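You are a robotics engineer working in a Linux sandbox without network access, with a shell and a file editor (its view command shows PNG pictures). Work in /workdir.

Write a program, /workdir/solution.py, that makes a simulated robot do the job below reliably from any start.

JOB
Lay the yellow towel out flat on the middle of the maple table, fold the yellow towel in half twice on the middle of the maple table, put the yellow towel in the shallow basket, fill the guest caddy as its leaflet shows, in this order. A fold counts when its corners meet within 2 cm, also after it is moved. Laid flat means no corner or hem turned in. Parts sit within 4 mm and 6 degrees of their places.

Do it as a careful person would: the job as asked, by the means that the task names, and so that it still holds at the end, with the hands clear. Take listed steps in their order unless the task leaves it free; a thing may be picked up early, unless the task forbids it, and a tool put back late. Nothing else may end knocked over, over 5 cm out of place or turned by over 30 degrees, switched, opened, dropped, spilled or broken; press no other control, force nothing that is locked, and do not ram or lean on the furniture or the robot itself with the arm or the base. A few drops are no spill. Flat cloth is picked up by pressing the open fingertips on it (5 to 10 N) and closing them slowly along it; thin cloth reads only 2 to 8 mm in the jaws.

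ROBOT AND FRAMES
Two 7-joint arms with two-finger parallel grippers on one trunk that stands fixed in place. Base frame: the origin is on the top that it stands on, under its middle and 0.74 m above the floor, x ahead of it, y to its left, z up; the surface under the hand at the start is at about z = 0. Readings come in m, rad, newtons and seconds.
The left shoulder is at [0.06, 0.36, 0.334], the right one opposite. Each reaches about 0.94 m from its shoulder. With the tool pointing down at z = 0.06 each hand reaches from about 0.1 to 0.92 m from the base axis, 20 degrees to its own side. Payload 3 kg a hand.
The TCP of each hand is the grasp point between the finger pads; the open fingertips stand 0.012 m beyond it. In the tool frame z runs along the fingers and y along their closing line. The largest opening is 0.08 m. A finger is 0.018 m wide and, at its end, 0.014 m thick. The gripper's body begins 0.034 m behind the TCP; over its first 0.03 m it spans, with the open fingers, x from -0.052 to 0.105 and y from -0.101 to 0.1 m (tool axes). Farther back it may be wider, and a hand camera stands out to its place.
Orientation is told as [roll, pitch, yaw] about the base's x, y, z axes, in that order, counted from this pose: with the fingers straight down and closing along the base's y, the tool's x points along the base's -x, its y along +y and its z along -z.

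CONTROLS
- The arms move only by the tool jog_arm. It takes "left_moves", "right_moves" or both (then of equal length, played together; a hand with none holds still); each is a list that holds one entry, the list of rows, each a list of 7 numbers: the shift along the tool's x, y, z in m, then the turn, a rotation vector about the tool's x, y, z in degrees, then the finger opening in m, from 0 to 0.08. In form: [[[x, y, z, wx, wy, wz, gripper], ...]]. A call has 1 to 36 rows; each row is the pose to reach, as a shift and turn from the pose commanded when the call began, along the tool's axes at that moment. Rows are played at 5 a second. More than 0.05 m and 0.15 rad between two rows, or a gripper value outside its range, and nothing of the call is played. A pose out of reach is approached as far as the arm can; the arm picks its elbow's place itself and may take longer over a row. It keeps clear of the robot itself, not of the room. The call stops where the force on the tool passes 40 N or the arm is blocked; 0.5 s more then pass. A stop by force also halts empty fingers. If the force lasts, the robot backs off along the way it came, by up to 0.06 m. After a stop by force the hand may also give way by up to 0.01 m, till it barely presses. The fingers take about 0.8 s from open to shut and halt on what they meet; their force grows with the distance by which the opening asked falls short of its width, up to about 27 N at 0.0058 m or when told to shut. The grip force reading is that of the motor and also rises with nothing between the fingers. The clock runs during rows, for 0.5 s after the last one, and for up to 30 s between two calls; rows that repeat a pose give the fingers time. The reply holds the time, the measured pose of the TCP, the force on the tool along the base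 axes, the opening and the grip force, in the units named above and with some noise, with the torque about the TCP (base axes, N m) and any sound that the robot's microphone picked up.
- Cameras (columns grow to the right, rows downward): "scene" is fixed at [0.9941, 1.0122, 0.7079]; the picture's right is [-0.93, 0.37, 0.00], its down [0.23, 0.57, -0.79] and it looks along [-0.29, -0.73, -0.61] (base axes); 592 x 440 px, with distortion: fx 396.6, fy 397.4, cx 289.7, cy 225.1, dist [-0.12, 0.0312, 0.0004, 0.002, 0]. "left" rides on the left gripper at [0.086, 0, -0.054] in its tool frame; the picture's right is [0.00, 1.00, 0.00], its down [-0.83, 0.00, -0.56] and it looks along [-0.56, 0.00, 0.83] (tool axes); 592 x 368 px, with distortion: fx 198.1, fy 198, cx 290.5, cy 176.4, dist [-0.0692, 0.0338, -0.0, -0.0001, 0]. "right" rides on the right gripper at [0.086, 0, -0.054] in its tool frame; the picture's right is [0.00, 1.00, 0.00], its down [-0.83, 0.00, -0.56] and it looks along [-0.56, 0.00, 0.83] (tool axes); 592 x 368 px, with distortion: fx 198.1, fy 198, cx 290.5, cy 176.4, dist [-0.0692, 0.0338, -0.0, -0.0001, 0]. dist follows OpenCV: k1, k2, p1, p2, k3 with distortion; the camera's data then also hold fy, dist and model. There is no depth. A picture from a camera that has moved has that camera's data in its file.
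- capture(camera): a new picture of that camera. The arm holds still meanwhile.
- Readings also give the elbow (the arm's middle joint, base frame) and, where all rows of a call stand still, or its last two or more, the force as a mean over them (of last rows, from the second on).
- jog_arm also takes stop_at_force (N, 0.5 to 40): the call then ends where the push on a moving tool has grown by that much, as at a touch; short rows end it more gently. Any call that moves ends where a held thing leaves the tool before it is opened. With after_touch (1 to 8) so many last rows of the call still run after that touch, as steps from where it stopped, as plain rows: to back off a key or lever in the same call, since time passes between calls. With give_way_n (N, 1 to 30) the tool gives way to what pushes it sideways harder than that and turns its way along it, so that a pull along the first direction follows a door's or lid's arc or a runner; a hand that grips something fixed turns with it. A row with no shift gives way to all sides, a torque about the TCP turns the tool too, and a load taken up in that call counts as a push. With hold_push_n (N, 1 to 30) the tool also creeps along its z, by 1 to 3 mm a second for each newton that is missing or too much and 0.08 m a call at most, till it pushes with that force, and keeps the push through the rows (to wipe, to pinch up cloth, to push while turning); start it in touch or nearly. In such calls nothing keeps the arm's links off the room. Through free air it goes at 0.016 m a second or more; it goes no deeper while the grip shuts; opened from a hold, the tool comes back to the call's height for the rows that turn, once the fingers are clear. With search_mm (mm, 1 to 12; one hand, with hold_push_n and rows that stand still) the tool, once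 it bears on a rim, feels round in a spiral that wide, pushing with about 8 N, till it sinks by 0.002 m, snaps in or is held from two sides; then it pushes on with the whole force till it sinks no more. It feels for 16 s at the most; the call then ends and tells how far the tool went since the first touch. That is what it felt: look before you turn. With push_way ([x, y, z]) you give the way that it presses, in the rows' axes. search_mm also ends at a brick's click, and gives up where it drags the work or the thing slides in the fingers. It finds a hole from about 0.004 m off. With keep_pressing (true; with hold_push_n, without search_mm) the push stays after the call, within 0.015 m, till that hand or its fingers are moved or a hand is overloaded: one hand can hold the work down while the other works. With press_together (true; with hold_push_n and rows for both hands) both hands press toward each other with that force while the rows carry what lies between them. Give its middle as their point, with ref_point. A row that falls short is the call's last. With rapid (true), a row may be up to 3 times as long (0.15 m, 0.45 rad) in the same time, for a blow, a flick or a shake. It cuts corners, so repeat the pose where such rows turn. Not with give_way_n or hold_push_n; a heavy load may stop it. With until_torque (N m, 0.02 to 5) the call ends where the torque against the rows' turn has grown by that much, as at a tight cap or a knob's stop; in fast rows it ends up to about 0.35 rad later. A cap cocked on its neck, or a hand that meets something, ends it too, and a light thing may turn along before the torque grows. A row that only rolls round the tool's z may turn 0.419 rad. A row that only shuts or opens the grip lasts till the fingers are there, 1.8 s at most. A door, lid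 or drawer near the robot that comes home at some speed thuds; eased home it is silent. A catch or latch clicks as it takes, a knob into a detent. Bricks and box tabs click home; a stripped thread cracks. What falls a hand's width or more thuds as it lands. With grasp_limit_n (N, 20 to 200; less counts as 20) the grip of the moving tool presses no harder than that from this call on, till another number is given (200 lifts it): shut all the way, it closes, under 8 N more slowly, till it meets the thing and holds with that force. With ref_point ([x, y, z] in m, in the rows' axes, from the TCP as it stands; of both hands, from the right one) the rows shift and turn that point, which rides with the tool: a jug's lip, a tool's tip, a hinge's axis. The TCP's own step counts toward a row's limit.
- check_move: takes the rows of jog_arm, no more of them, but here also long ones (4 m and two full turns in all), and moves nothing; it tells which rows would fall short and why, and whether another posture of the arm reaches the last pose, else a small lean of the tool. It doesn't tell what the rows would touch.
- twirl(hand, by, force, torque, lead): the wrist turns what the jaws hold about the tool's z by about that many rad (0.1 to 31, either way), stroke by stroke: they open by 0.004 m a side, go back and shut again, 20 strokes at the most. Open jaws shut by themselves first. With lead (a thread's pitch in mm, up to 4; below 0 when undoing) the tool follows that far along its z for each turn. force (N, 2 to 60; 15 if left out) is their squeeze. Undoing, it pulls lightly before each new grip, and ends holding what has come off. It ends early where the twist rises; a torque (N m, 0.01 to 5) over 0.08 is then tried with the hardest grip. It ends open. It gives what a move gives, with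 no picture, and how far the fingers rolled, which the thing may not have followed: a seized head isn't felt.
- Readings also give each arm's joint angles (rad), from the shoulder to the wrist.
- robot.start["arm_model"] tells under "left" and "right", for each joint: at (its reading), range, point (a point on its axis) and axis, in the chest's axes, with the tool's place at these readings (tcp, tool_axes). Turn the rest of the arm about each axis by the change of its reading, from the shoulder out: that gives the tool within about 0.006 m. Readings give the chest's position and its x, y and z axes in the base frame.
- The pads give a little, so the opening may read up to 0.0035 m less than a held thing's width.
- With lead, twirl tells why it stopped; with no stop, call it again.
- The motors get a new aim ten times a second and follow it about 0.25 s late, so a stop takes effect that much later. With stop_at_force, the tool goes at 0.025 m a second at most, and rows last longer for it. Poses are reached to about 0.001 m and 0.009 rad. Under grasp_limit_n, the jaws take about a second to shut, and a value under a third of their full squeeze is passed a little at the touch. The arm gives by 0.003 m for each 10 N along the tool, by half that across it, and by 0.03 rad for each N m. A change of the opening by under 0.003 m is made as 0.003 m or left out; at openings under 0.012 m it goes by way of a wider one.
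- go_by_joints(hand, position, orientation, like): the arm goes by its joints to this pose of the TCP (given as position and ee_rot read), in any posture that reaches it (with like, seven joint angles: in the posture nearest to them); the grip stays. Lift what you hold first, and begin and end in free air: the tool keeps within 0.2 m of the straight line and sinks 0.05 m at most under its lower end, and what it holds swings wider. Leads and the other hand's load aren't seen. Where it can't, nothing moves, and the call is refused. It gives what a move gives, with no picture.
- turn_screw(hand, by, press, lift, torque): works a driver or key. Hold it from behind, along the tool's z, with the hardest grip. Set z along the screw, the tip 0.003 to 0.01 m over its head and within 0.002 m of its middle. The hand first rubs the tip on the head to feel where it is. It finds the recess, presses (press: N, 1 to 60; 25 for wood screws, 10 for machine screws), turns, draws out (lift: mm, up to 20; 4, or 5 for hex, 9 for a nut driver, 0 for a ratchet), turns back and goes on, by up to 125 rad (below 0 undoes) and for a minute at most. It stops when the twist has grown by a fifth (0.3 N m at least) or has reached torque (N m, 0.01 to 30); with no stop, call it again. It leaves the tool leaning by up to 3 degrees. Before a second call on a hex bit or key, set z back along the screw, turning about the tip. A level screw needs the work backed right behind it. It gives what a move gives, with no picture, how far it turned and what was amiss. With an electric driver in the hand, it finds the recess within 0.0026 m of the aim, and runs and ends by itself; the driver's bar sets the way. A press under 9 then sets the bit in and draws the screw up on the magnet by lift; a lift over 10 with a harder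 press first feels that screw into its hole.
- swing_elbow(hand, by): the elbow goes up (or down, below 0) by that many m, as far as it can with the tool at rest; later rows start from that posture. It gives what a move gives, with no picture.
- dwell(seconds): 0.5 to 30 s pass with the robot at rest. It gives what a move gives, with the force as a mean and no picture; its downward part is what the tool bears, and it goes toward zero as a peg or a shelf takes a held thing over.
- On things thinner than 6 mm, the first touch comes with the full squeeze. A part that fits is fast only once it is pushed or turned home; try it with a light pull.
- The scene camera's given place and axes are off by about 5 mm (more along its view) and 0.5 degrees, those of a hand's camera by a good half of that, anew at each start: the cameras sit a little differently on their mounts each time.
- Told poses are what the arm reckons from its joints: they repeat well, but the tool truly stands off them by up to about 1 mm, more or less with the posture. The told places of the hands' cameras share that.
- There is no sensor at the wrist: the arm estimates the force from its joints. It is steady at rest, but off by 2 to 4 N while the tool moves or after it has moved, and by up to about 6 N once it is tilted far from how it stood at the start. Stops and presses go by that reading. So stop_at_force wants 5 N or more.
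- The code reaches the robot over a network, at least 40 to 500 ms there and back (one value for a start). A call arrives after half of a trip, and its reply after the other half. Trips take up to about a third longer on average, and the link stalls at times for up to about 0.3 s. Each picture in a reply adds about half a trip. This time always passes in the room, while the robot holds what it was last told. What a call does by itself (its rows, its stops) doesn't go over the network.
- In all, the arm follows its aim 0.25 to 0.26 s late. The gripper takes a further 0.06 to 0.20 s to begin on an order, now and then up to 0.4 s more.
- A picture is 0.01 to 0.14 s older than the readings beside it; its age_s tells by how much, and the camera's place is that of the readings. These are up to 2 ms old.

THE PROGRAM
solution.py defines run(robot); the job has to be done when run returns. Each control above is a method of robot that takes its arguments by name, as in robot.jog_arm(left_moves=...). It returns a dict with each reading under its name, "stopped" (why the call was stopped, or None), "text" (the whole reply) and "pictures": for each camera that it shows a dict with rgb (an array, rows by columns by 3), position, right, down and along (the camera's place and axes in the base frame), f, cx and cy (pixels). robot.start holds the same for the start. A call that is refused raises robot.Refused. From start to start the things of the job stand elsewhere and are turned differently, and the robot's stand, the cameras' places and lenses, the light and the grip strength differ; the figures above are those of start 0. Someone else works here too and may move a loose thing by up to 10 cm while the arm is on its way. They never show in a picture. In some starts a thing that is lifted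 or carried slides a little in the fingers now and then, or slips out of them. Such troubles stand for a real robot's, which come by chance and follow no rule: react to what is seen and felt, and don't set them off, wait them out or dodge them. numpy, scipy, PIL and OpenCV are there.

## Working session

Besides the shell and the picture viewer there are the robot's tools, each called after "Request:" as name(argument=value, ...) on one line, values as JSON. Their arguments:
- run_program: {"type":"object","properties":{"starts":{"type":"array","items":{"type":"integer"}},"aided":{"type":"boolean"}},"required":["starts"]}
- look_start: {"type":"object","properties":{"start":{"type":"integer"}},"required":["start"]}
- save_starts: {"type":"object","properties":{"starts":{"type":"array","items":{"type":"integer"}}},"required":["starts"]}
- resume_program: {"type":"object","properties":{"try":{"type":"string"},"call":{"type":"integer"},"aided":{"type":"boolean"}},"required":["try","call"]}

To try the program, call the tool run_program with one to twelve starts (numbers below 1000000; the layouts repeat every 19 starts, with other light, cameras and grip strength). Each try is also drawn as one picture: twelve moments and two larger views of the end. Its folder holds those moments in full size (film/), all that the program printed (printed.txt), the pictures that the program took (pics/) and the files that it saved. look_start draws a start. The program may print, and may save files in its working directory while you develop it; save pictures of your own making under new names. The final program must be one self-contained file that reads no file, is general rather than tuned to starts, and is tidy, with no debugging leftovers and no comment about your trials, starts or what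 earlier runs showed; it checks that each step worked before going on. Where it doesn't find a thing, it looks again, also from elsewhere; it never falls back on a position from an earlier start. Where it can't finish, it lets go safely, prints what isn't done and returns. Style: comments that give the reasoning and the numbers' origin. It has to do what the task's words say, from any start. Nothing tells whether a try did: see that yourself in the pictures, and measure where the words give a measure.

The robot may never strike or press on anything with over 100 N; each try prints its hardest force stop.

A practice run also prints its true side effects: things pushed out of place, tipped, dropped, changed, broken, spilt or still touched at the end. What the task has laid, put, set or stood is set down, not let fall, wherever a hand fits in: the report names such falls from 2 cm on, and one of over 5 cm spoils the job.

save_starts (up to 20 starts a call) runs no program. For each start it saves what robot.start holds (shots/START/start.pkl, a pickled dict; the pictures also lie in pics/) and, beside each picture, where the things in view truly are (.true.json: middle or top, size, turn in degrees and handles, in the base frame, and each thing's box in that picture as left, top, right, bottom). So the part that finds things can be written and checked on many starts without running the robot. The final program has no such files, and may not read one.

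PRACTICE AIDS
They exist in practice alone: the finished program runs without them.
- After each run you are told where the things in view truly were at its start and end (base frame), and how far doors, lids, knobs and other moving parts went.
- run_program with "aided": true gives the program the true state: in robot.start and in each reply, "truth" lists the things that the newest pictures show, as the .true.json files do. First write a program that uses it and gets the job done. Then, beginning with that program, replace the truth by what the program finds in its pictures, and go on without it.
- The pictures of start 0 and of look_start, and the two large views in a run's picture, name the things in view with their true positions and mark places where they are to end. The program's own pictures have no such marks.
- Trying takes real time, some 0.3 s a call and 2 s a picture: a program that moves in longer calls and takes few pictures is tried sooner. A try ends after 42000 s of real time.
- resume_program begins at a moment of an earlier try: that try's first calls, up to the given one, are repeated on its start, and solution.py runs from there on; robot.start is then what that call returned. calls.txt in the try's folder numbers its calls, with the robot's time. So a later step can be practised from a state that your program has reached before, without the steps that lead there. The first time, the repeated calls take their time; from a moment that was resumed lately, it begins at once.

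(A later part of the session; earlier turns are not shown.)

View /workdir/v/scenes0.png

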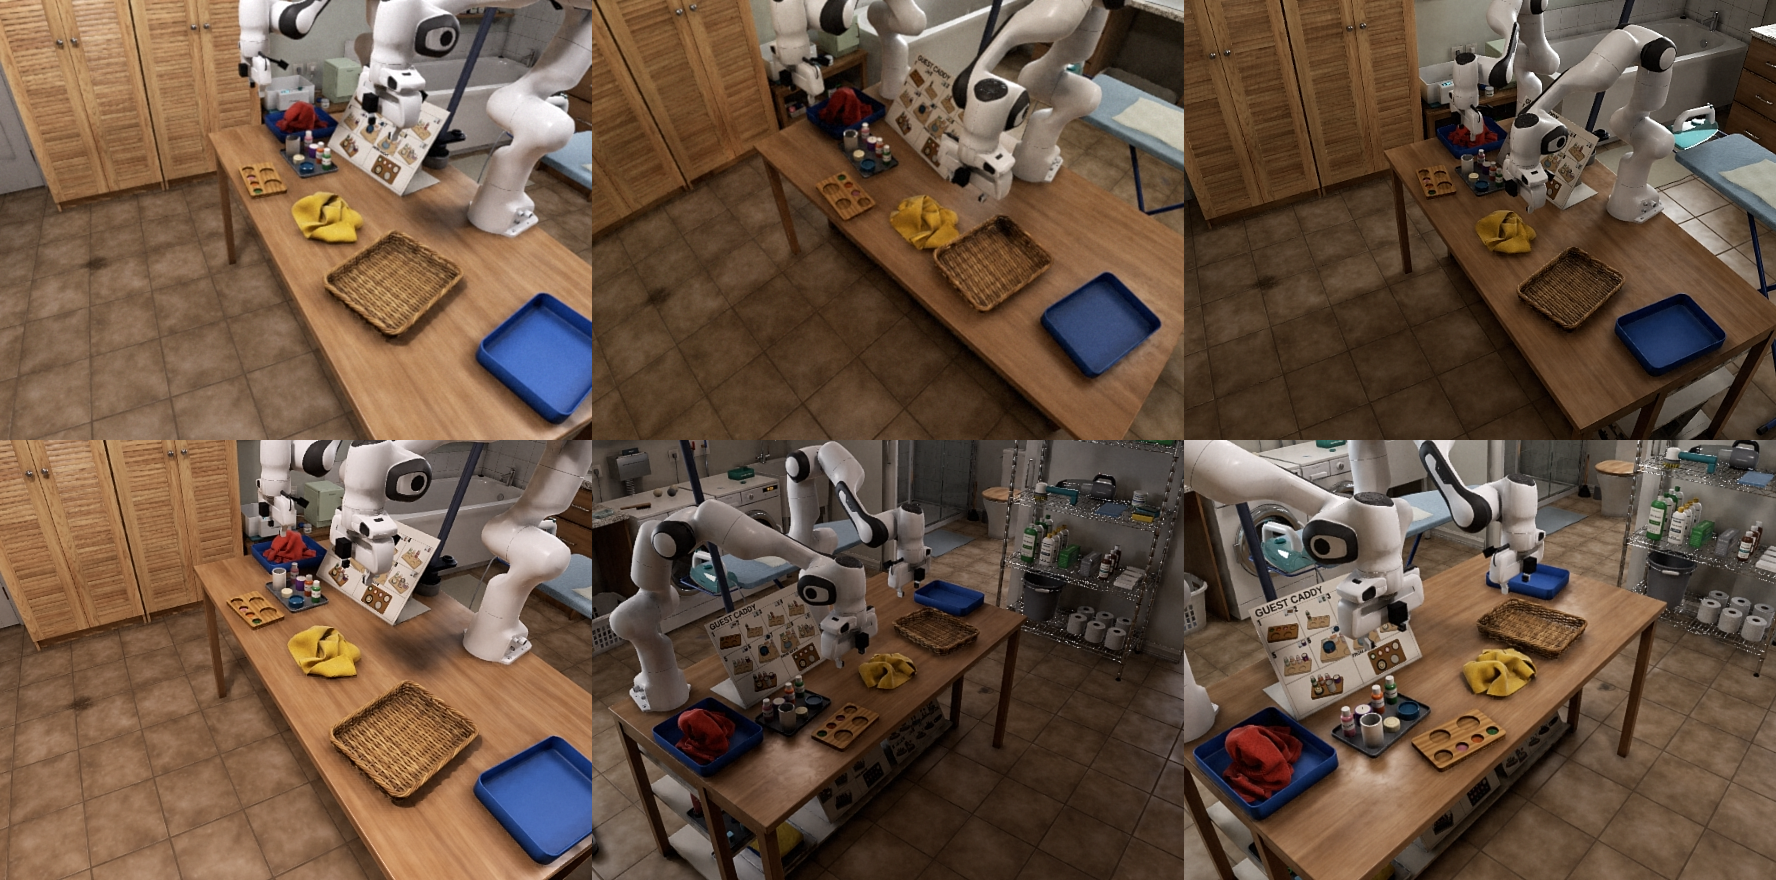

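```bash
cd /workdir; python3 -c "
import cv2,numpy as np
ims=[cv2.imread(f'shots/{s}/pics/000_left.png') for s in range(12)]
cv2.imwrite('v/lefts.png',np.vstack([np.hstack(ims[i:i+3]) for i in range(0,len(ims),3)]))
"
python3 -c "
import json
for s in range(19):
    t=json.load(open(f'shots/{s}/pics/000_scene.true.json'))['things'][0]
    print(s,t['own_corners'])
"
```

```text
0 [[0.521, 0.118, 0.003], [0.447, 0.237, 0.004], [0.51, 0.242, 0.041], [0.593, 0.085, 0.003]]
1 [[0.521, 0.218, 0.003], [0.447, 0.337, 0.004], [0.51, 0.342, 0.041], [0.593, 0.185, 0.003]]
2 [[0.521, 0.218, 0.003], [0.447, 0.337, 0.004], [0.51, 0.342, 0.041], [0.593, 0.185, 0.003]]
3 [[0.521, 0.118, 0.003], [0.447, 0.237, 0.004], [0.51, 0.242, 0.041], [0.593, 0.085, 0.003]]
4 [[0.521, 0.168, 0.003], [0.447, 0.287, 0.004], [0.51, 0.292, 0.041], [0.593, 0.135, 0.003]]
5 [[0.521, 0.268, 0.003], [0.447, 0.387, 0.004], [0.51, 0.392, 0.041], [0.593, 0.235, 0.003]]
6 [[0.521, 0.018, 0.003], [0.447, 0.137, 0.004], [0.51, 0.142, 0.041], [0.593, -0.015, 0.003]]
7 [[0.521, 0.118, 0.003], [0.447, 0.237, 0.004], [0.51, 0.242, 0.041], [0.593, 0.085, 0.003]]
8 [[0.521, 0.118, 0.003], [0.447, 0.237, 0.004], [0.508, 0.241, 0.041], [0.594, 0.086, 0.003]]
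9 [[0.521, 0.268, 0.003], [0.447, 0.387, 0.004], [0.51, 0.392, 0.041], [0.593, 0.235, 0.003]]
10 [[0.521, 0.218, 0.003], [0.447, 0.337, 0.004], [0.51, 0.342, 0.041], [0.593, 0.185, 0.003]]
11 [[0.521, 0.218, 0.003], [0.447, 0.337, 0.004], [0.51, 0.342, 0.041], [0.593, 0.185, 0.003]]
12 [[0.521, 0.118, 0.003], [0.447, 0.237, 0.004], [0.51, 0.242, 0.041], [0.593, 0.085, 0.003]]
13 [[0.521, 0.118, 0.003], [0.447, 0.237, 0.004], [0.51, 0.242, 0.041], [0.593, 0.085, 0.003]]
14 [[0.521, 0.218, 0.003], [0.447, 0.337, 0.004], [0.51, 0.342, 0.041], [0.593, 0.185, 0.003]]
15 [[0.521, -0.182, 0.003], [0.447, -0.063, 0.004], [0.51, -0.058, 0.041], [0.593, -0.215, 0.003]]
16 [[0.521, 0.218, 0.003], [0.447, 0.337, 0.004], [0.51, 0.342, 0.041], [0.593, 0.185, 0.003]]
17 [[0.521, 0.118, 0.003], [0.449, 0.24, 0.003], [0.503, 0.226, 0.052], [0.592, 0.084, 0.003]]
18 [[0.521, 0.118, 0.003], [0.447, 0.237, 0.004], [0.51, 0.242, 0.041], [0.593, 0.085, 0.003]]
```

View /workdir/v/scenes2.png

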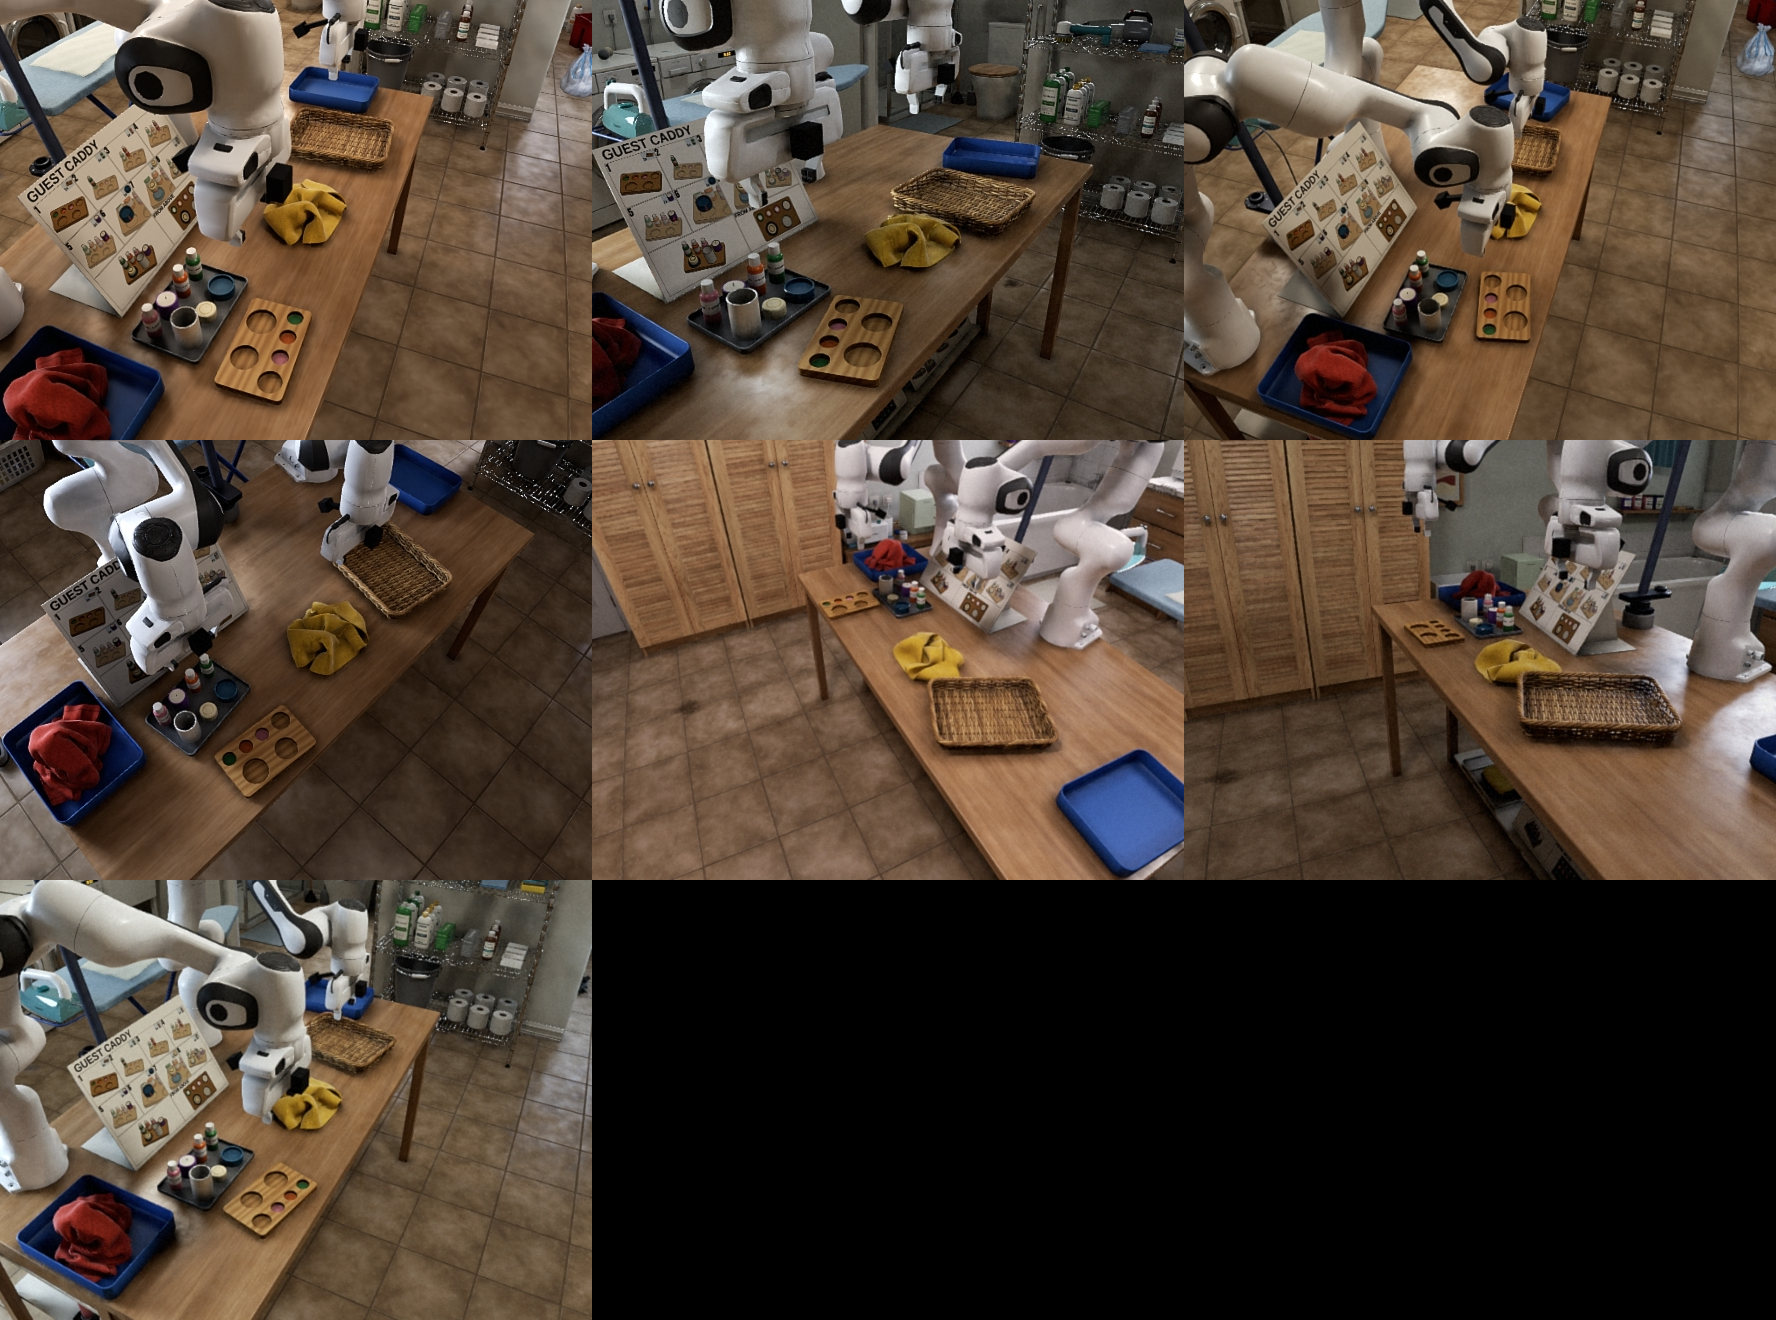

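View /workdir/v/lefts.png

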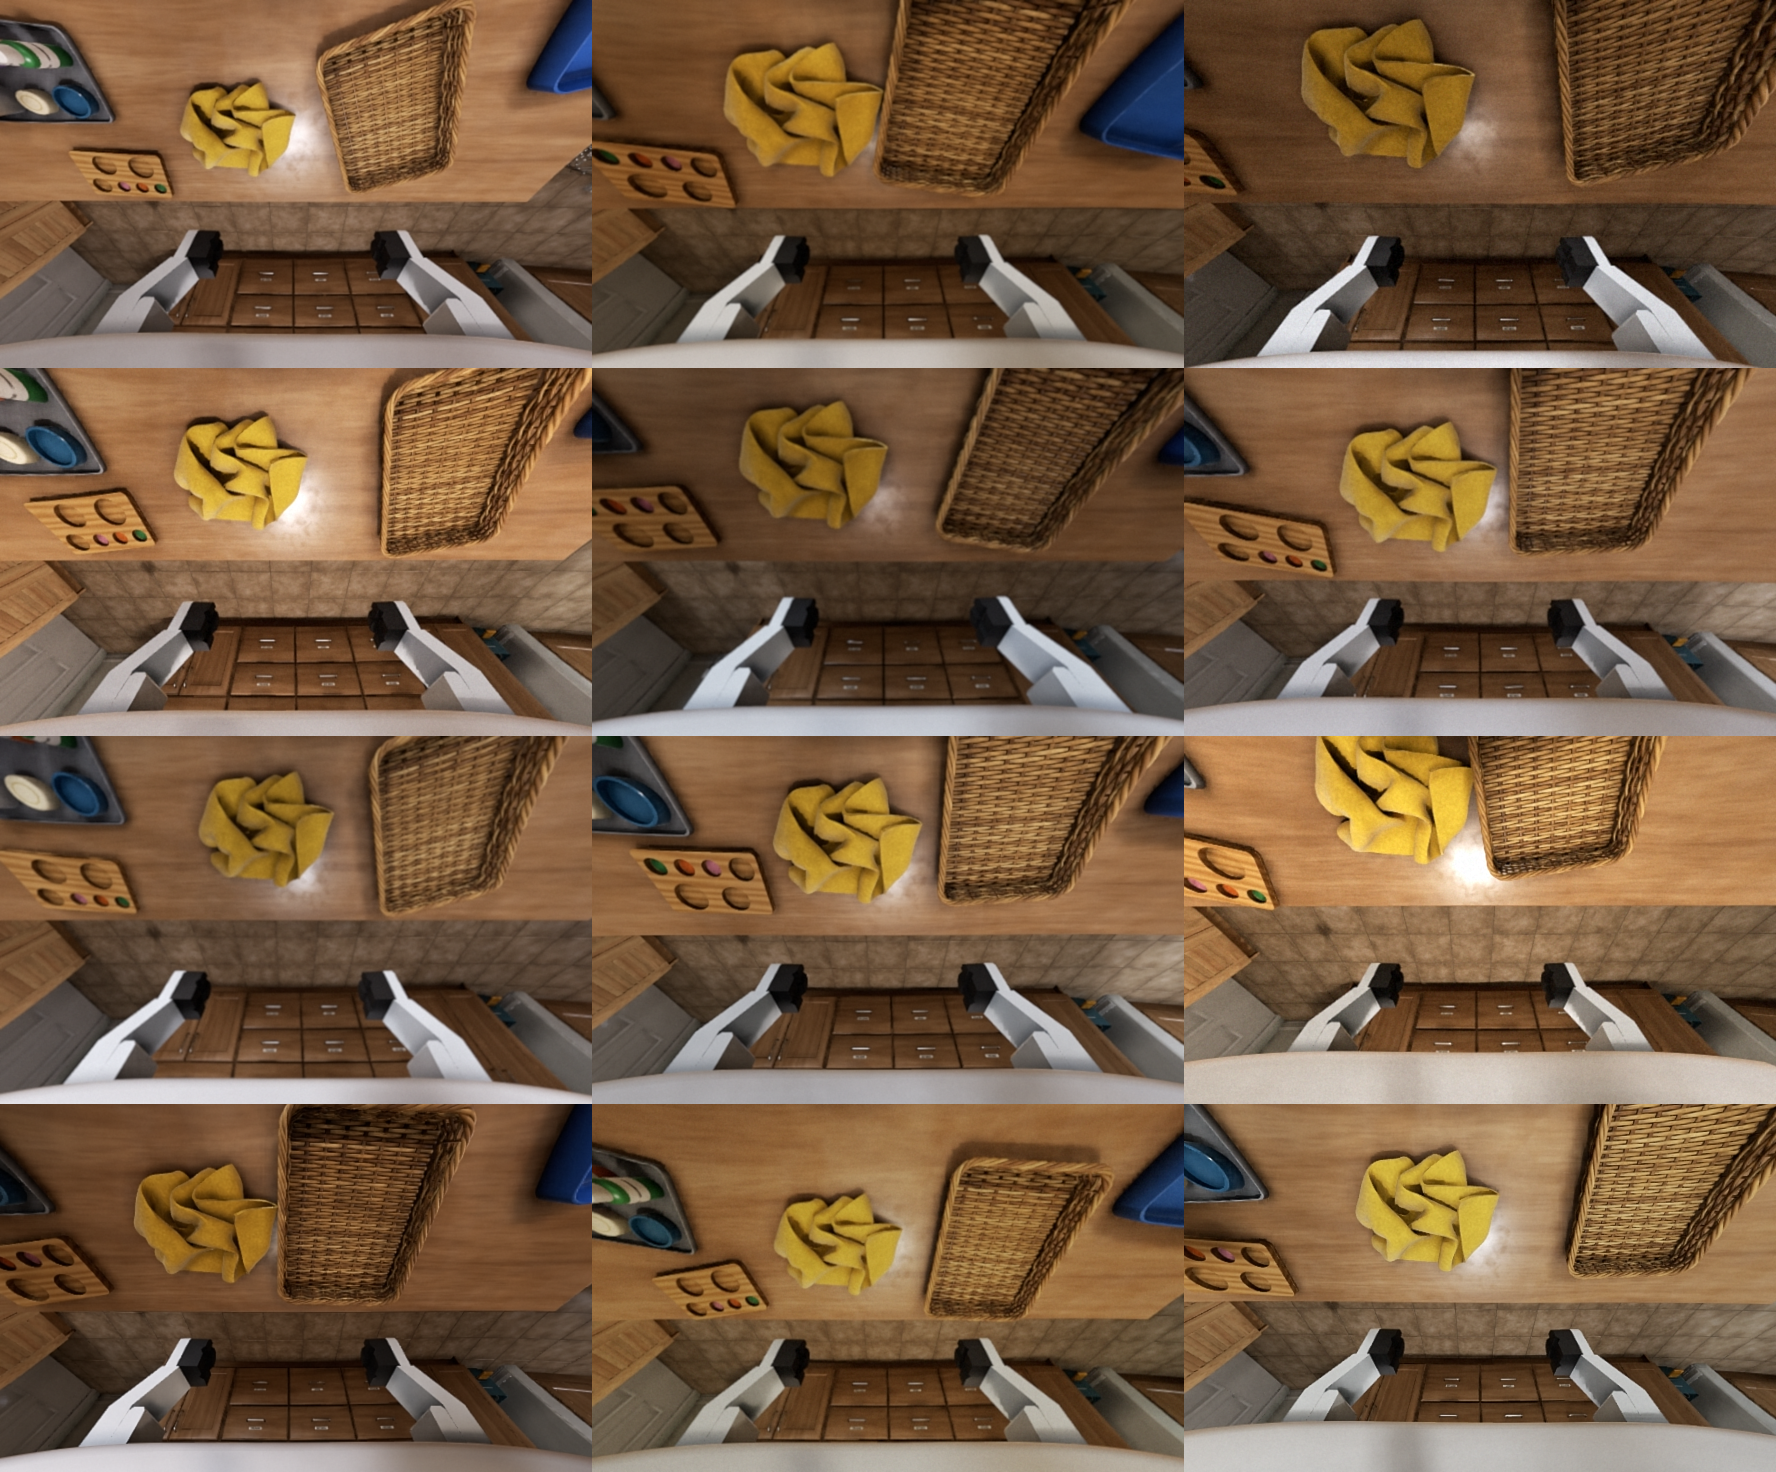

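```bash
mkdir -p /workdir/dev && cd /workdir && cat > dev/base0.py <<'EOF'
import time, json, pickle
import numpy as np, cv2
from scipy.spatial.transform import Rotation as Rot, Slerp
np.set_printoptions(precision=4, suppress=True, linewidth=160)
DOWN = np.diag([-1.0, 1.0, -1.0])
def rpy(r=0,p=0,y=0):
    return Rot.from_euler('xyz',[r,p,y],degrees=True).as_matrix()@DOWN
class Bot:
    def __init__(s, robot):
        s.r=robot; s.last=robot.start; s.grip={h:robot.start[h+'_grip_width'] for h in('left','right')}
        for h in s.grip:
            if s.grip[h]<0.015: s.grip[h]=0.0
        s.truth=robot.start.get('truth')
    def note(s,rep):
        if 'left_position' in rep: s.last=rep
        if rep.get('truth'): s.truth=rep['truth']
        return rep
    def pos(s,h): return np.array(s.last[h+'_position'])
    def rot(s,h): return Rot.from_euler('xyz',s.last[h+'_ee_rot']).as_matrix()@DOWN
    def force(s,h): return np.array(s.last[h+'_contact_force'])
    def width(s,h): return s.last[h+'_grip_width']
    def rows(s,h,poses):
        p0,R0=s.pos(h),s.rot(h)
        return [[*map(float,R0.T@(p-p0)),*map(float,np.degrees(Rot.from_matrix(R0.T@R).as_rotvec())),float(g)] for p,R,g in poses]
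    def play(s,paths,**kw):
        n=len(next(iter(paths.values())))
        for i in range(0,n,36):
            rep=s.note(s.r.jog_arm(**{h+'_moves':[s.rows(h,p[i:i+36])] for h,p in paths.items()},**kw))
            for h,p in paths.items(): s.grip[h]=p[i:i+36][-1][2]
            if rep['stopped']: print('stopped',rep['stopped']); break
        return rep
    def move(s,way,step=0.04,turn=0.12,hold=0,**kw):
        """way: {hand:[(p,R,g),...]} None keeps"""
        cur={h:(s.pos(h),s.rot(h),s.grip[h]) for h in way}; paths={h:[] for h in way}
        for k in range(len(next(iter(way.values())))):
            tg={}; n=1
            for h in way:
                w=list(way[h][k])+[None]*3
                tg[h]=tuple(cur[h][i] if w[i] is None else (np.array(w[i],float) if i<2 else w[i]) for i in range(3))
                n=max(n,int(np.ceil(np.linalg.norm(tg[h][0]-cur[h][0])/step)),int(np.ceil(Rot.from_matrix(cur[h][1].T@tg[h][1]).magnitude()/turn)))
            for h in way:
                rv=Rot.from_matrix(cur[h][1].T@tg[h][1]).as_rotvec()
                for i in range(1,n+1):
                    t=i/n
                    paths[h].append((cur[h][0]+t*(tg[h][0]-cur[h][0]),cur[h][1]@Rot.from_rotvec(rv*t).as_matrix(),cur[h][2]+t*(tg[h][2]-cur[h][2])))
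                cur[h]=tg[h]
        for h in way: paths[h]+=[paths[h][-1]]*hold
        return s.play(paths,**kw)
    def go(s,h,p=None,R=None,g=None,**kw): return s.move({h:[(p,R,g)]},**kw)
    def cap(s,c):
        rep=s.note(s.r.capture(camera=c)); return rep['pictures'][c]
    def thing(s,name):
        t=s.truth
        if isinstance(t,dict): t=t['things']
        for x in t:
            if x['name']==name: return x
EOF
cat > dev/e1.py <<'EOF'
def run(robot):
    b=Bot(robot)
    print(type(b.truth), str(b.truth)[:300])
    t0=time.time()
    rep=b.go('left',[0.58,0.18,0.25],rpy(0,34,0))
    print(time.time()-t0, rep.keys(), rep['text'], rep['pictures'].keys())
    t0=time.time()
    b.cap('left')
    print(time.time()-t0, b.last.keys(), b.last['text'])
    b.go('left',[0.56,0.18,0.13],rpy(0,34,0)); b.cap('left')
    b.go('left',[0.5,0.4,0.3],rpy(0,0,0))
    b.go('right',[0.55,-0.11,0.15],rpy(0,0,0)); b.cap('right')
    b.go('right',[0.68,-0.11,0.12],rpy(0,34,0)); b.cap('right')
    b.go('right',[0.48,-0.177,0.15],rpy(0,34,0)); b.cap('right')
    b.move({'right':[([0.5,-0.1,0.3],rpy(0,0,90)),([0.45,-0.06,0.25],rpy(0,0,179))]}); print(b.last['text']); b.cap('right')
    b.go('right',[0.40,-0.06,0.22],rpy(0,-30,179)); print(b.last['text']); b.cap('right')
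    b.go('right',[0.33,-0.15,0.22],rpy(0,-30,179)); b.cap('right')
    b.go('right',[0.33,0.03,0.22],rpy(0,-30,179)); b.cap('right')
    b.cap('scene')
    print(json.dumps(b.truth))
EOF
cat dev/base0.py dev/e1.py > solution.py
```

```text
(no output)
```

Request:
run_program(starts=[3], aided=true)

```text
start 3: the program ran to its end; ended at 25 s after 20 calls; force stops 0; side effects: none; picture: runs/002_start3/film.png
truly, at the start (base frame, m): yellow towel middle [0.537, 0.179, 0.022], its own corners [[0.521, 0.118, 0.003], [0.447, 0.237, 0.004], [0.51, 0.242, 0.041], [0.593, 0.085, 0.003]], 29% lying open; middle of the maple table top [0.46, 0.18, 0.0], turned 90.0 degrees; towel basket top [0.534, 0.545, 0.008], turned 103.0 degrees; bamboo guest caddy middle [0.636, -0.131, 0.008], turned -83.0 degrees; mini shampoo middle [0.419, -0.094, 0.043], turned 93.0 degrees; mini lotion middle [0.427, -0.25, 0.043], turned 93.0 degrees; mini body wash middle [0.422, -0.144, 0.043], turned 93.0 degrees; votive candle middle [0.425, -0.197, 0.025], turned 93.0 degrees; round guest dish middle [0.49, -0.105, 0.015], turned 93.0 degrees; guest cup middle [0.497, -0.235, 0.039], turned 93.0 degrees; round guest soap middle [0.495, -0.172, 0.015], turned 93.0 degrees; gray toiletry tray middle [0.46, -0.17, 0.007], turned 93.0 degrees; guest caddy leaflet middle [0.198, -0.076, 0.133], turned 98.0 degrees; shallow basket middle [0.534, 0.545, 0.023], turned 103.0 degrees; red t-shirt middle [0.347, -0.461, 0.036], its own corners (two of the hem, then the upper outer ends) [[0.426, -0.457, 0.005], [0.354, -0.465, 0.005], [0.298, -0.363, 0.005], [0.402, -0.538, 0.005]], the middle of its top edge [0.263, -0.438, 0.009], 20% lying open; small wash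 tub middle [0.35, -0.452, 0.023], turned 90.0 degrees
truly, at the end (base frame, m): yellow towel middle [0.537, 0.179, 0.022], its own corners [[0.521, 0.118, 0.003], [0.447, 0.237, 0.004], [0.51, 0.242, 0.041], [0.593, 0.085, 0.003]], 29% lying open; middle of the maple table top [0.46, 0.18, 0.0], turned 90.0 degrees; towel basket top [0.534, 0.545, 0.008], turned 103.0 degrees; bamboo guest caddy middle [0.636, -0.131, 0.008], turned -83.0 degrees; mini shampoo middle [0.419, -0.094, 0.043], turned 93.0 degrees; mini lotion middle [0.427, -0.25, 0.043], turned 93.0 degrees; mini body wash middle [0.422, -0.144, 0.043], turned 93.0 degrees; votive candle middle [0.425, -0.197, 0.025], turned 93.0 degrees; round guest dish middle [0.49, -0.105, 0.015], turned 93.0 degrees; guest cup middle [0.497, -0.235, 0.039], turned 93.0 degrees; round guest soap middle [0.495, -0.172, 0.015], turned 93.0 degrees; guest caddy leaflet middle [0.198, -0.076, 0.133], turned 98.0 degrees; gray toiletry tray middle [0.46, -0.17, 0.007], turned 93.0 degrees; shallow basket middle [0.534, 0.545, 0.023], turned 103.0 degrees
, 3.121]
right_contact_force: [0.8, -0.8, -0.2]
right_moment: [0.13, 0.06, -0.23]
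right_grip_width: 0.08
right_finger_force: 0.0
right_joint angles: [0.335, 0.117, 0.276, 2.206, 0.284, 1.269, -2.651]
right_elbow: [0.1619, -0.3011, 0.6389]
right joints allow a turn about the tool's z of: [4.712, -0.873]
chest position: [-0.0002, -0.0, 0.334]
chest axes: [[1.0, 0.0, 0.0], [0.0, 1.0, 0.0], [0.0, 0.0, 1.0]]
[{"name": "yellow towel", "centre": [0.537, 0.179, 0.022], "corners": [[0.505, 0.301, 0.01], [0.46, 0.123, 0.025], [0.605, 0.088, 0.01], [0.629, 0.239, 0.005]], "top_z": 0.071, "own_corners": [[0.521, 0.118, 0.003], [0.447, 0.237, 0.004], [0.51, 0.242, 0.041], [0.593, 0.085, 0.003]], "lies_open": 0.29}, {"name": "middle of the maple table", "top": [0.46, 0.18, 0.0], "size": [1.0, 0.56], "yaw": 90.0}, {"name": "towel basket", "top": [0.534, 0.545, 0.008], "size": [0.2, 0.27], "yaw": 103.0}, {"name": "bamboo guest caddy", "centre": [0.636, -0.131, 0.008], "size": [0.2, 0.124, 0.015], "yaw": -83.0, "tilt": 0, "foot_top_z": [0.0, 0.015]}, {"name": "mini shampoo", "centre": [0.419, -0.094, 0.043], "size": [0.03, 0.03, 0.078], "yaw": 93.0, "tilt": 0, "foot_top_z": [0.004, 0.082]}, {"name": "mini lotion", "centre": [0.427, -0.25, 0.043], "size": [0.03, 0.03, 0.078], "yaw": 93.0, "tilt": 0, "foot_top_z": [0.004, 0.082]}, {"name": "mini body wash", "centre": [0.422, -0.144, 0.043], "size": [0.03, 0.03, 0.078], "yaw": 93.0, "tilt": 0, "foot_top_z": [0.004, 0.082]}, {"name": "votive candle", "centre": [0.425, -0.197, 0.025], "size": [0.042, 0.042, 0.042], "yaw": 93.0, "tilt": 0, "foot_top_z": [0.004, 0.046]}, {"name": "round guest dish", "centre": [0.49, -0.105, 0.015], "size": [0.056, 0.056, 0.022], "yaw": 93.0, "tilt": 0, "foot_top_z": [0.004, 0.026]}, {"name": "guest cup", "centre": [0.497, -0.235, 0.039], "size": [0.05, 0.05, 0.07], "yaw": 93.0, "tilt": 0, "foot_top_z":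 [0.004, 0.074]}, {"name": "round guest soap", "centre": [0.495, -0.172, 0.015], "size": [0.041, 0.041, 0.022], "yaw": 93.0, "tilt": 0, "foot_top_z": [0.004, 0.026]}, {"name": "guest caddy leaflet", "centre": [0.198, -0.076, 0.133], "size": [0.42, 0.193, 0.265], "yaw": 98.0, "tilt": 0, "foot_top_z": [0.0, 0.265]}, {"name": "gray toiletry tray", "centre": [0.46, -0.17, 0.007], "size": [0.22, 0.15, 0.014], "yaw": 93.0, "tilt": 0, "foot_top_z": [0.0, 0.014]}, {"name": "shallow basket", "centre": [0.534, 0.545, 0.023], "size": [0.236, 0.306, 0.046], "yaw": 103.0, "tilt": 0, "foot_top_z": [0.0, 0.046]}]
```

```bash
cd /workdir; ls runs/002_start3 runs/002_start3/*; head -c 3500 runs/002_start3/printed.txt; cat runs/002_start3/calls.txt | cut -c1-200
```

```text
runs/002_start3/calls.txt
runs/002_start3/film.png
runs/002_start3/printed.txt
runs/002_start3/solution.py

runs/002_start3:
calls.txt
film
film.png
pics
printed.txt
solution.py

runs/002_start3/film:
00_0s.png
01_6s.png
02_6s.png
03_12s.png
04_12s.png
05_18s.png
06_18s.png
07_24s.png
08_24s.png
09_25s.png
10_25s.png
11_25s.png

runs/002_start3/pics:
000_left.json
000_left.png
000_right.json
000_right.png
000_scene.json
000_scene.png
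002_left.json
002_left.png
004_left.json
004_left.png
008_right.json
008_right.png
010_right.json
010_right.png
013_right.json
013_right.png
016_right.json
016_right.png
018_right.json
018_right.png
020_right.json
020_right.png
023_right.json
023_right.png
024_scene.json
024_scene.png
<class 'list'> [{'name': 'yellow towel', 'centre': [0.537, 0.179, 0.022], 'corners': [[0.505, 0.301, 0.01], [0.46, 0.123, 0.025], [0.605, 0.088, 0.01], [0.629, 0.239, 0.005]], 'top_z': 0.071, 'own_corners': [[0.521, 0.118, 0.003], [0.447, 0.237, 0.004], [0.51, 0.242, 0.041], [0.593, 0.085, 0.003]], 'lies_open': 0.
3.375979423522949 dict_keys(['stopped', 'text', 'time', 'left_position', 'left_ee_rot', 'left_contact_force', 'left_moment', 'left_grip_width', 'left_finger_force', 'left_joint angles', 'left_elbow', 'right_position', 'right_ee_rot', 'right_contact_force', 'right_moment', 'right_grip_width', 'right_finger_force', 'right_joint angles', 'right_elbow', "left joints allow a turn about the tool's z of", 'chest position', 'chest axes', 'truth', 'pictures']) time: 1.6
left_position: [0.5796, 0.1794, 0.2499]
left_ee_rot: [0.004, 0.595, 0.002]
left_contact_force: [1.1, -0.1, 2.1]
left_moment: [0.04, -0.05, 0.16]
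left_grip_width: 0.08
left_finger_force: 0.1
left_joint angles: [0.164, 0.45, 0.133, 1.63, 0.106, 1.635, 0.278]
left_elbow: [0.267, 0.3149, 0.583]
right_position: [0.5354, -0.1643, 0.2677]
right_ee_rot: [0.0, 0.0, 0.0]
right_contact_force: [0.3, 0.0, -0.1]
right_moment: [-0.03, 0.12, -0.07]
right_grip_width: 0.08
right_finger_force: 0.0
right_joint angles: [0.309, -0.023, 0.082, 2.272, 0.002, 0.892, 0.389]
right_elbow: [0.13, -0.3311, 0.652]
left joints allow a turn about the tool's z of: [4.712, -1.92]
chest position: [-0.0002, -0.0, 0.334]
chest axes: [[1.0, 0.0, 0.0], [0.0, 1.0, 0.0], [0.0, 0.0, 1.0]] dict_keys([])
1.4171154499053955 dict_keys(['stopped', 'text', 'time', 'left_position', 'left_ee_rot', 'left_contact_force', 'left_moment', 'left_grip_width', 'left_finger_force', 'left_joint angles', 'left_elbow', 'right_position', 'right_ee_rot', 'right_contact_force', 'right_moment', 'right_grip_width', 'right_finger_force', 'right_joint angles', 'right_elbow', "left joints allow a turn about the tool's z of", 'chest position', 'chest axes', 'truth', 'pictures']) time: 1.6
left_position: [0.5796, 0.1794, 0.2499]
left_ee_rot: [0.004, 0.595, 0.002]
left_contact_force: [1.1, -0.1, 2.1]
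left_moment: [0.04, -0.05, 0.16]
left_grip_width: 0.08
left_finger_force: 0.1
left_joint angles: [0.164, 0.45, 0.133, 1.63, 0.106, 1.635, 0.278]
left_elbow: [0.267, 0.3149, 0.583]
right_position: [0.5354, -0.1643, 0.2677]
right_ee_rot: [0.0, 0.0, 0.0]
right_contact_force: [0.3, 0.0, -0.1]
right_moment: [-0.03, 0.12, -0.07]
right_grip_width: 0.08
right_finger_force: 0.0
right_joint angles: [0.309, -0.023, 0.082, 2.272, 0.002, 0.892, 0.389]
right_elbow: [0.13, -0.3311, 0.652]
left joints allow a turn about the tool's z of: [4.712, -1.92]
chest position: [-0.0002, -0.0, 0.334]
chest axes: [[1.0, 0.0, 0.0], [0.0, 1.0, 0.0], [0.0, 0.0, 1.0]]
time: 18.0
left_position: [0.5003, 0.4006, 0.3]
left_ee_rot: [0.0, 0.0, 0.003]
left_contact_force: [0.2, 0.2, 0.3]
left_moment: [-0.11, -0.06, -0.03]
left_grip_width: 0.08
left_finger_force: 0.0
left_joint angles: [-0.031, -0.279, -0.059, 2.463, -0.019, 0.958, -0.073]
left_elbow: [0.0522, 0.3651, 0.6601]
right_position: [0.45, -0.0597, 0.2501]
right_ee_rot: [0.0, 0.0, 3.129]
right_contact_force: [0.8, -0.4, 0.0]
right_moment: [0.12, 0.08, -0.12]
right_grip_width: 0.08
right_finger_force: 0.2
right_joint angles: [0.36, -0.059, 0.297, 2.363, 0.024, 0.834, -2.491]
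right_elbow: [0.1078, -0.316, 0.6541]
right joints allow a turn about the tool's z of: [4.538, -1.047]
chest position: [-0.0002, -0.0, 0.334]
chest axes: [1 1.6 s jog_arm
2 1.8 s capture
3 3.4 s jog_arm
4 3.5 s capture
5 5.9 s jog_arm
6 7.3 s jog_arm
7 7.5 s capture
8 9.4 s jog_arm
9 9.5 s capture
10 11.7 s jog_arm
11 11.8 s capture
12 18.0 s jog_arm
13 18.1 s capture
14 19.9 s jog_arm
15 20.1 s capture
16 21.6 s jog_arm
17 21.7 s capture
18 24.2 s jog_arm
19 24.4 s capture
20 24.6 s capture
```

```bash
cd /workdir; cat > dev/mont.py <<'EOF'
import sys,cv2,numpy as np,glob,os
# mont.py out cols scale files...
out,cols,sc=sys.argv[1],int(sys.argv[2]),float(sys.argv[3])
ims=[]
for f in sys.argv[4:]:
    i=cv2.imread(f); i=cv2.resize(i,None,fx=sc,fy=sc,interpolation=cv2.INTER_CUBIC if sc>1 else cv2.INTER_AREA)
    cv2.putText(i,'/'.join(f.split('/')[-3:]).replace('/pics','').replace('/film','')[-34:-4],(3,12),0,0.42,(255,255,255),1); ims.append(i)
h=max(i.shape[0] for i in ims); w=max(i.shape[1] for i in ims)
ims=[cv2.copyMakeBorder(i,0,h-i.shape[0],0,w-i.shape[1],0) for i in ims]
while len(ims)%cols: ims.append(ims[0]*0)
cv2.imwrite(out,np.vstack([np.hstack(ims[i:i+cols]) for i in range(0,len(ims),cols)]))
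EOF
P=runs/002_start3/pics; python3 dev/mont.py v/a.png 3 1 $P/002_left.png $P/004_left.png $P/008_right.png $P/010_right.png $P/013_right.png $P/016_right.png $P/018_right.png $P/020_right.png $P/023_right.png; python3 dev/mont.py v/b.png 1 3 $P/018_right.png
```

```text
(no output)
```

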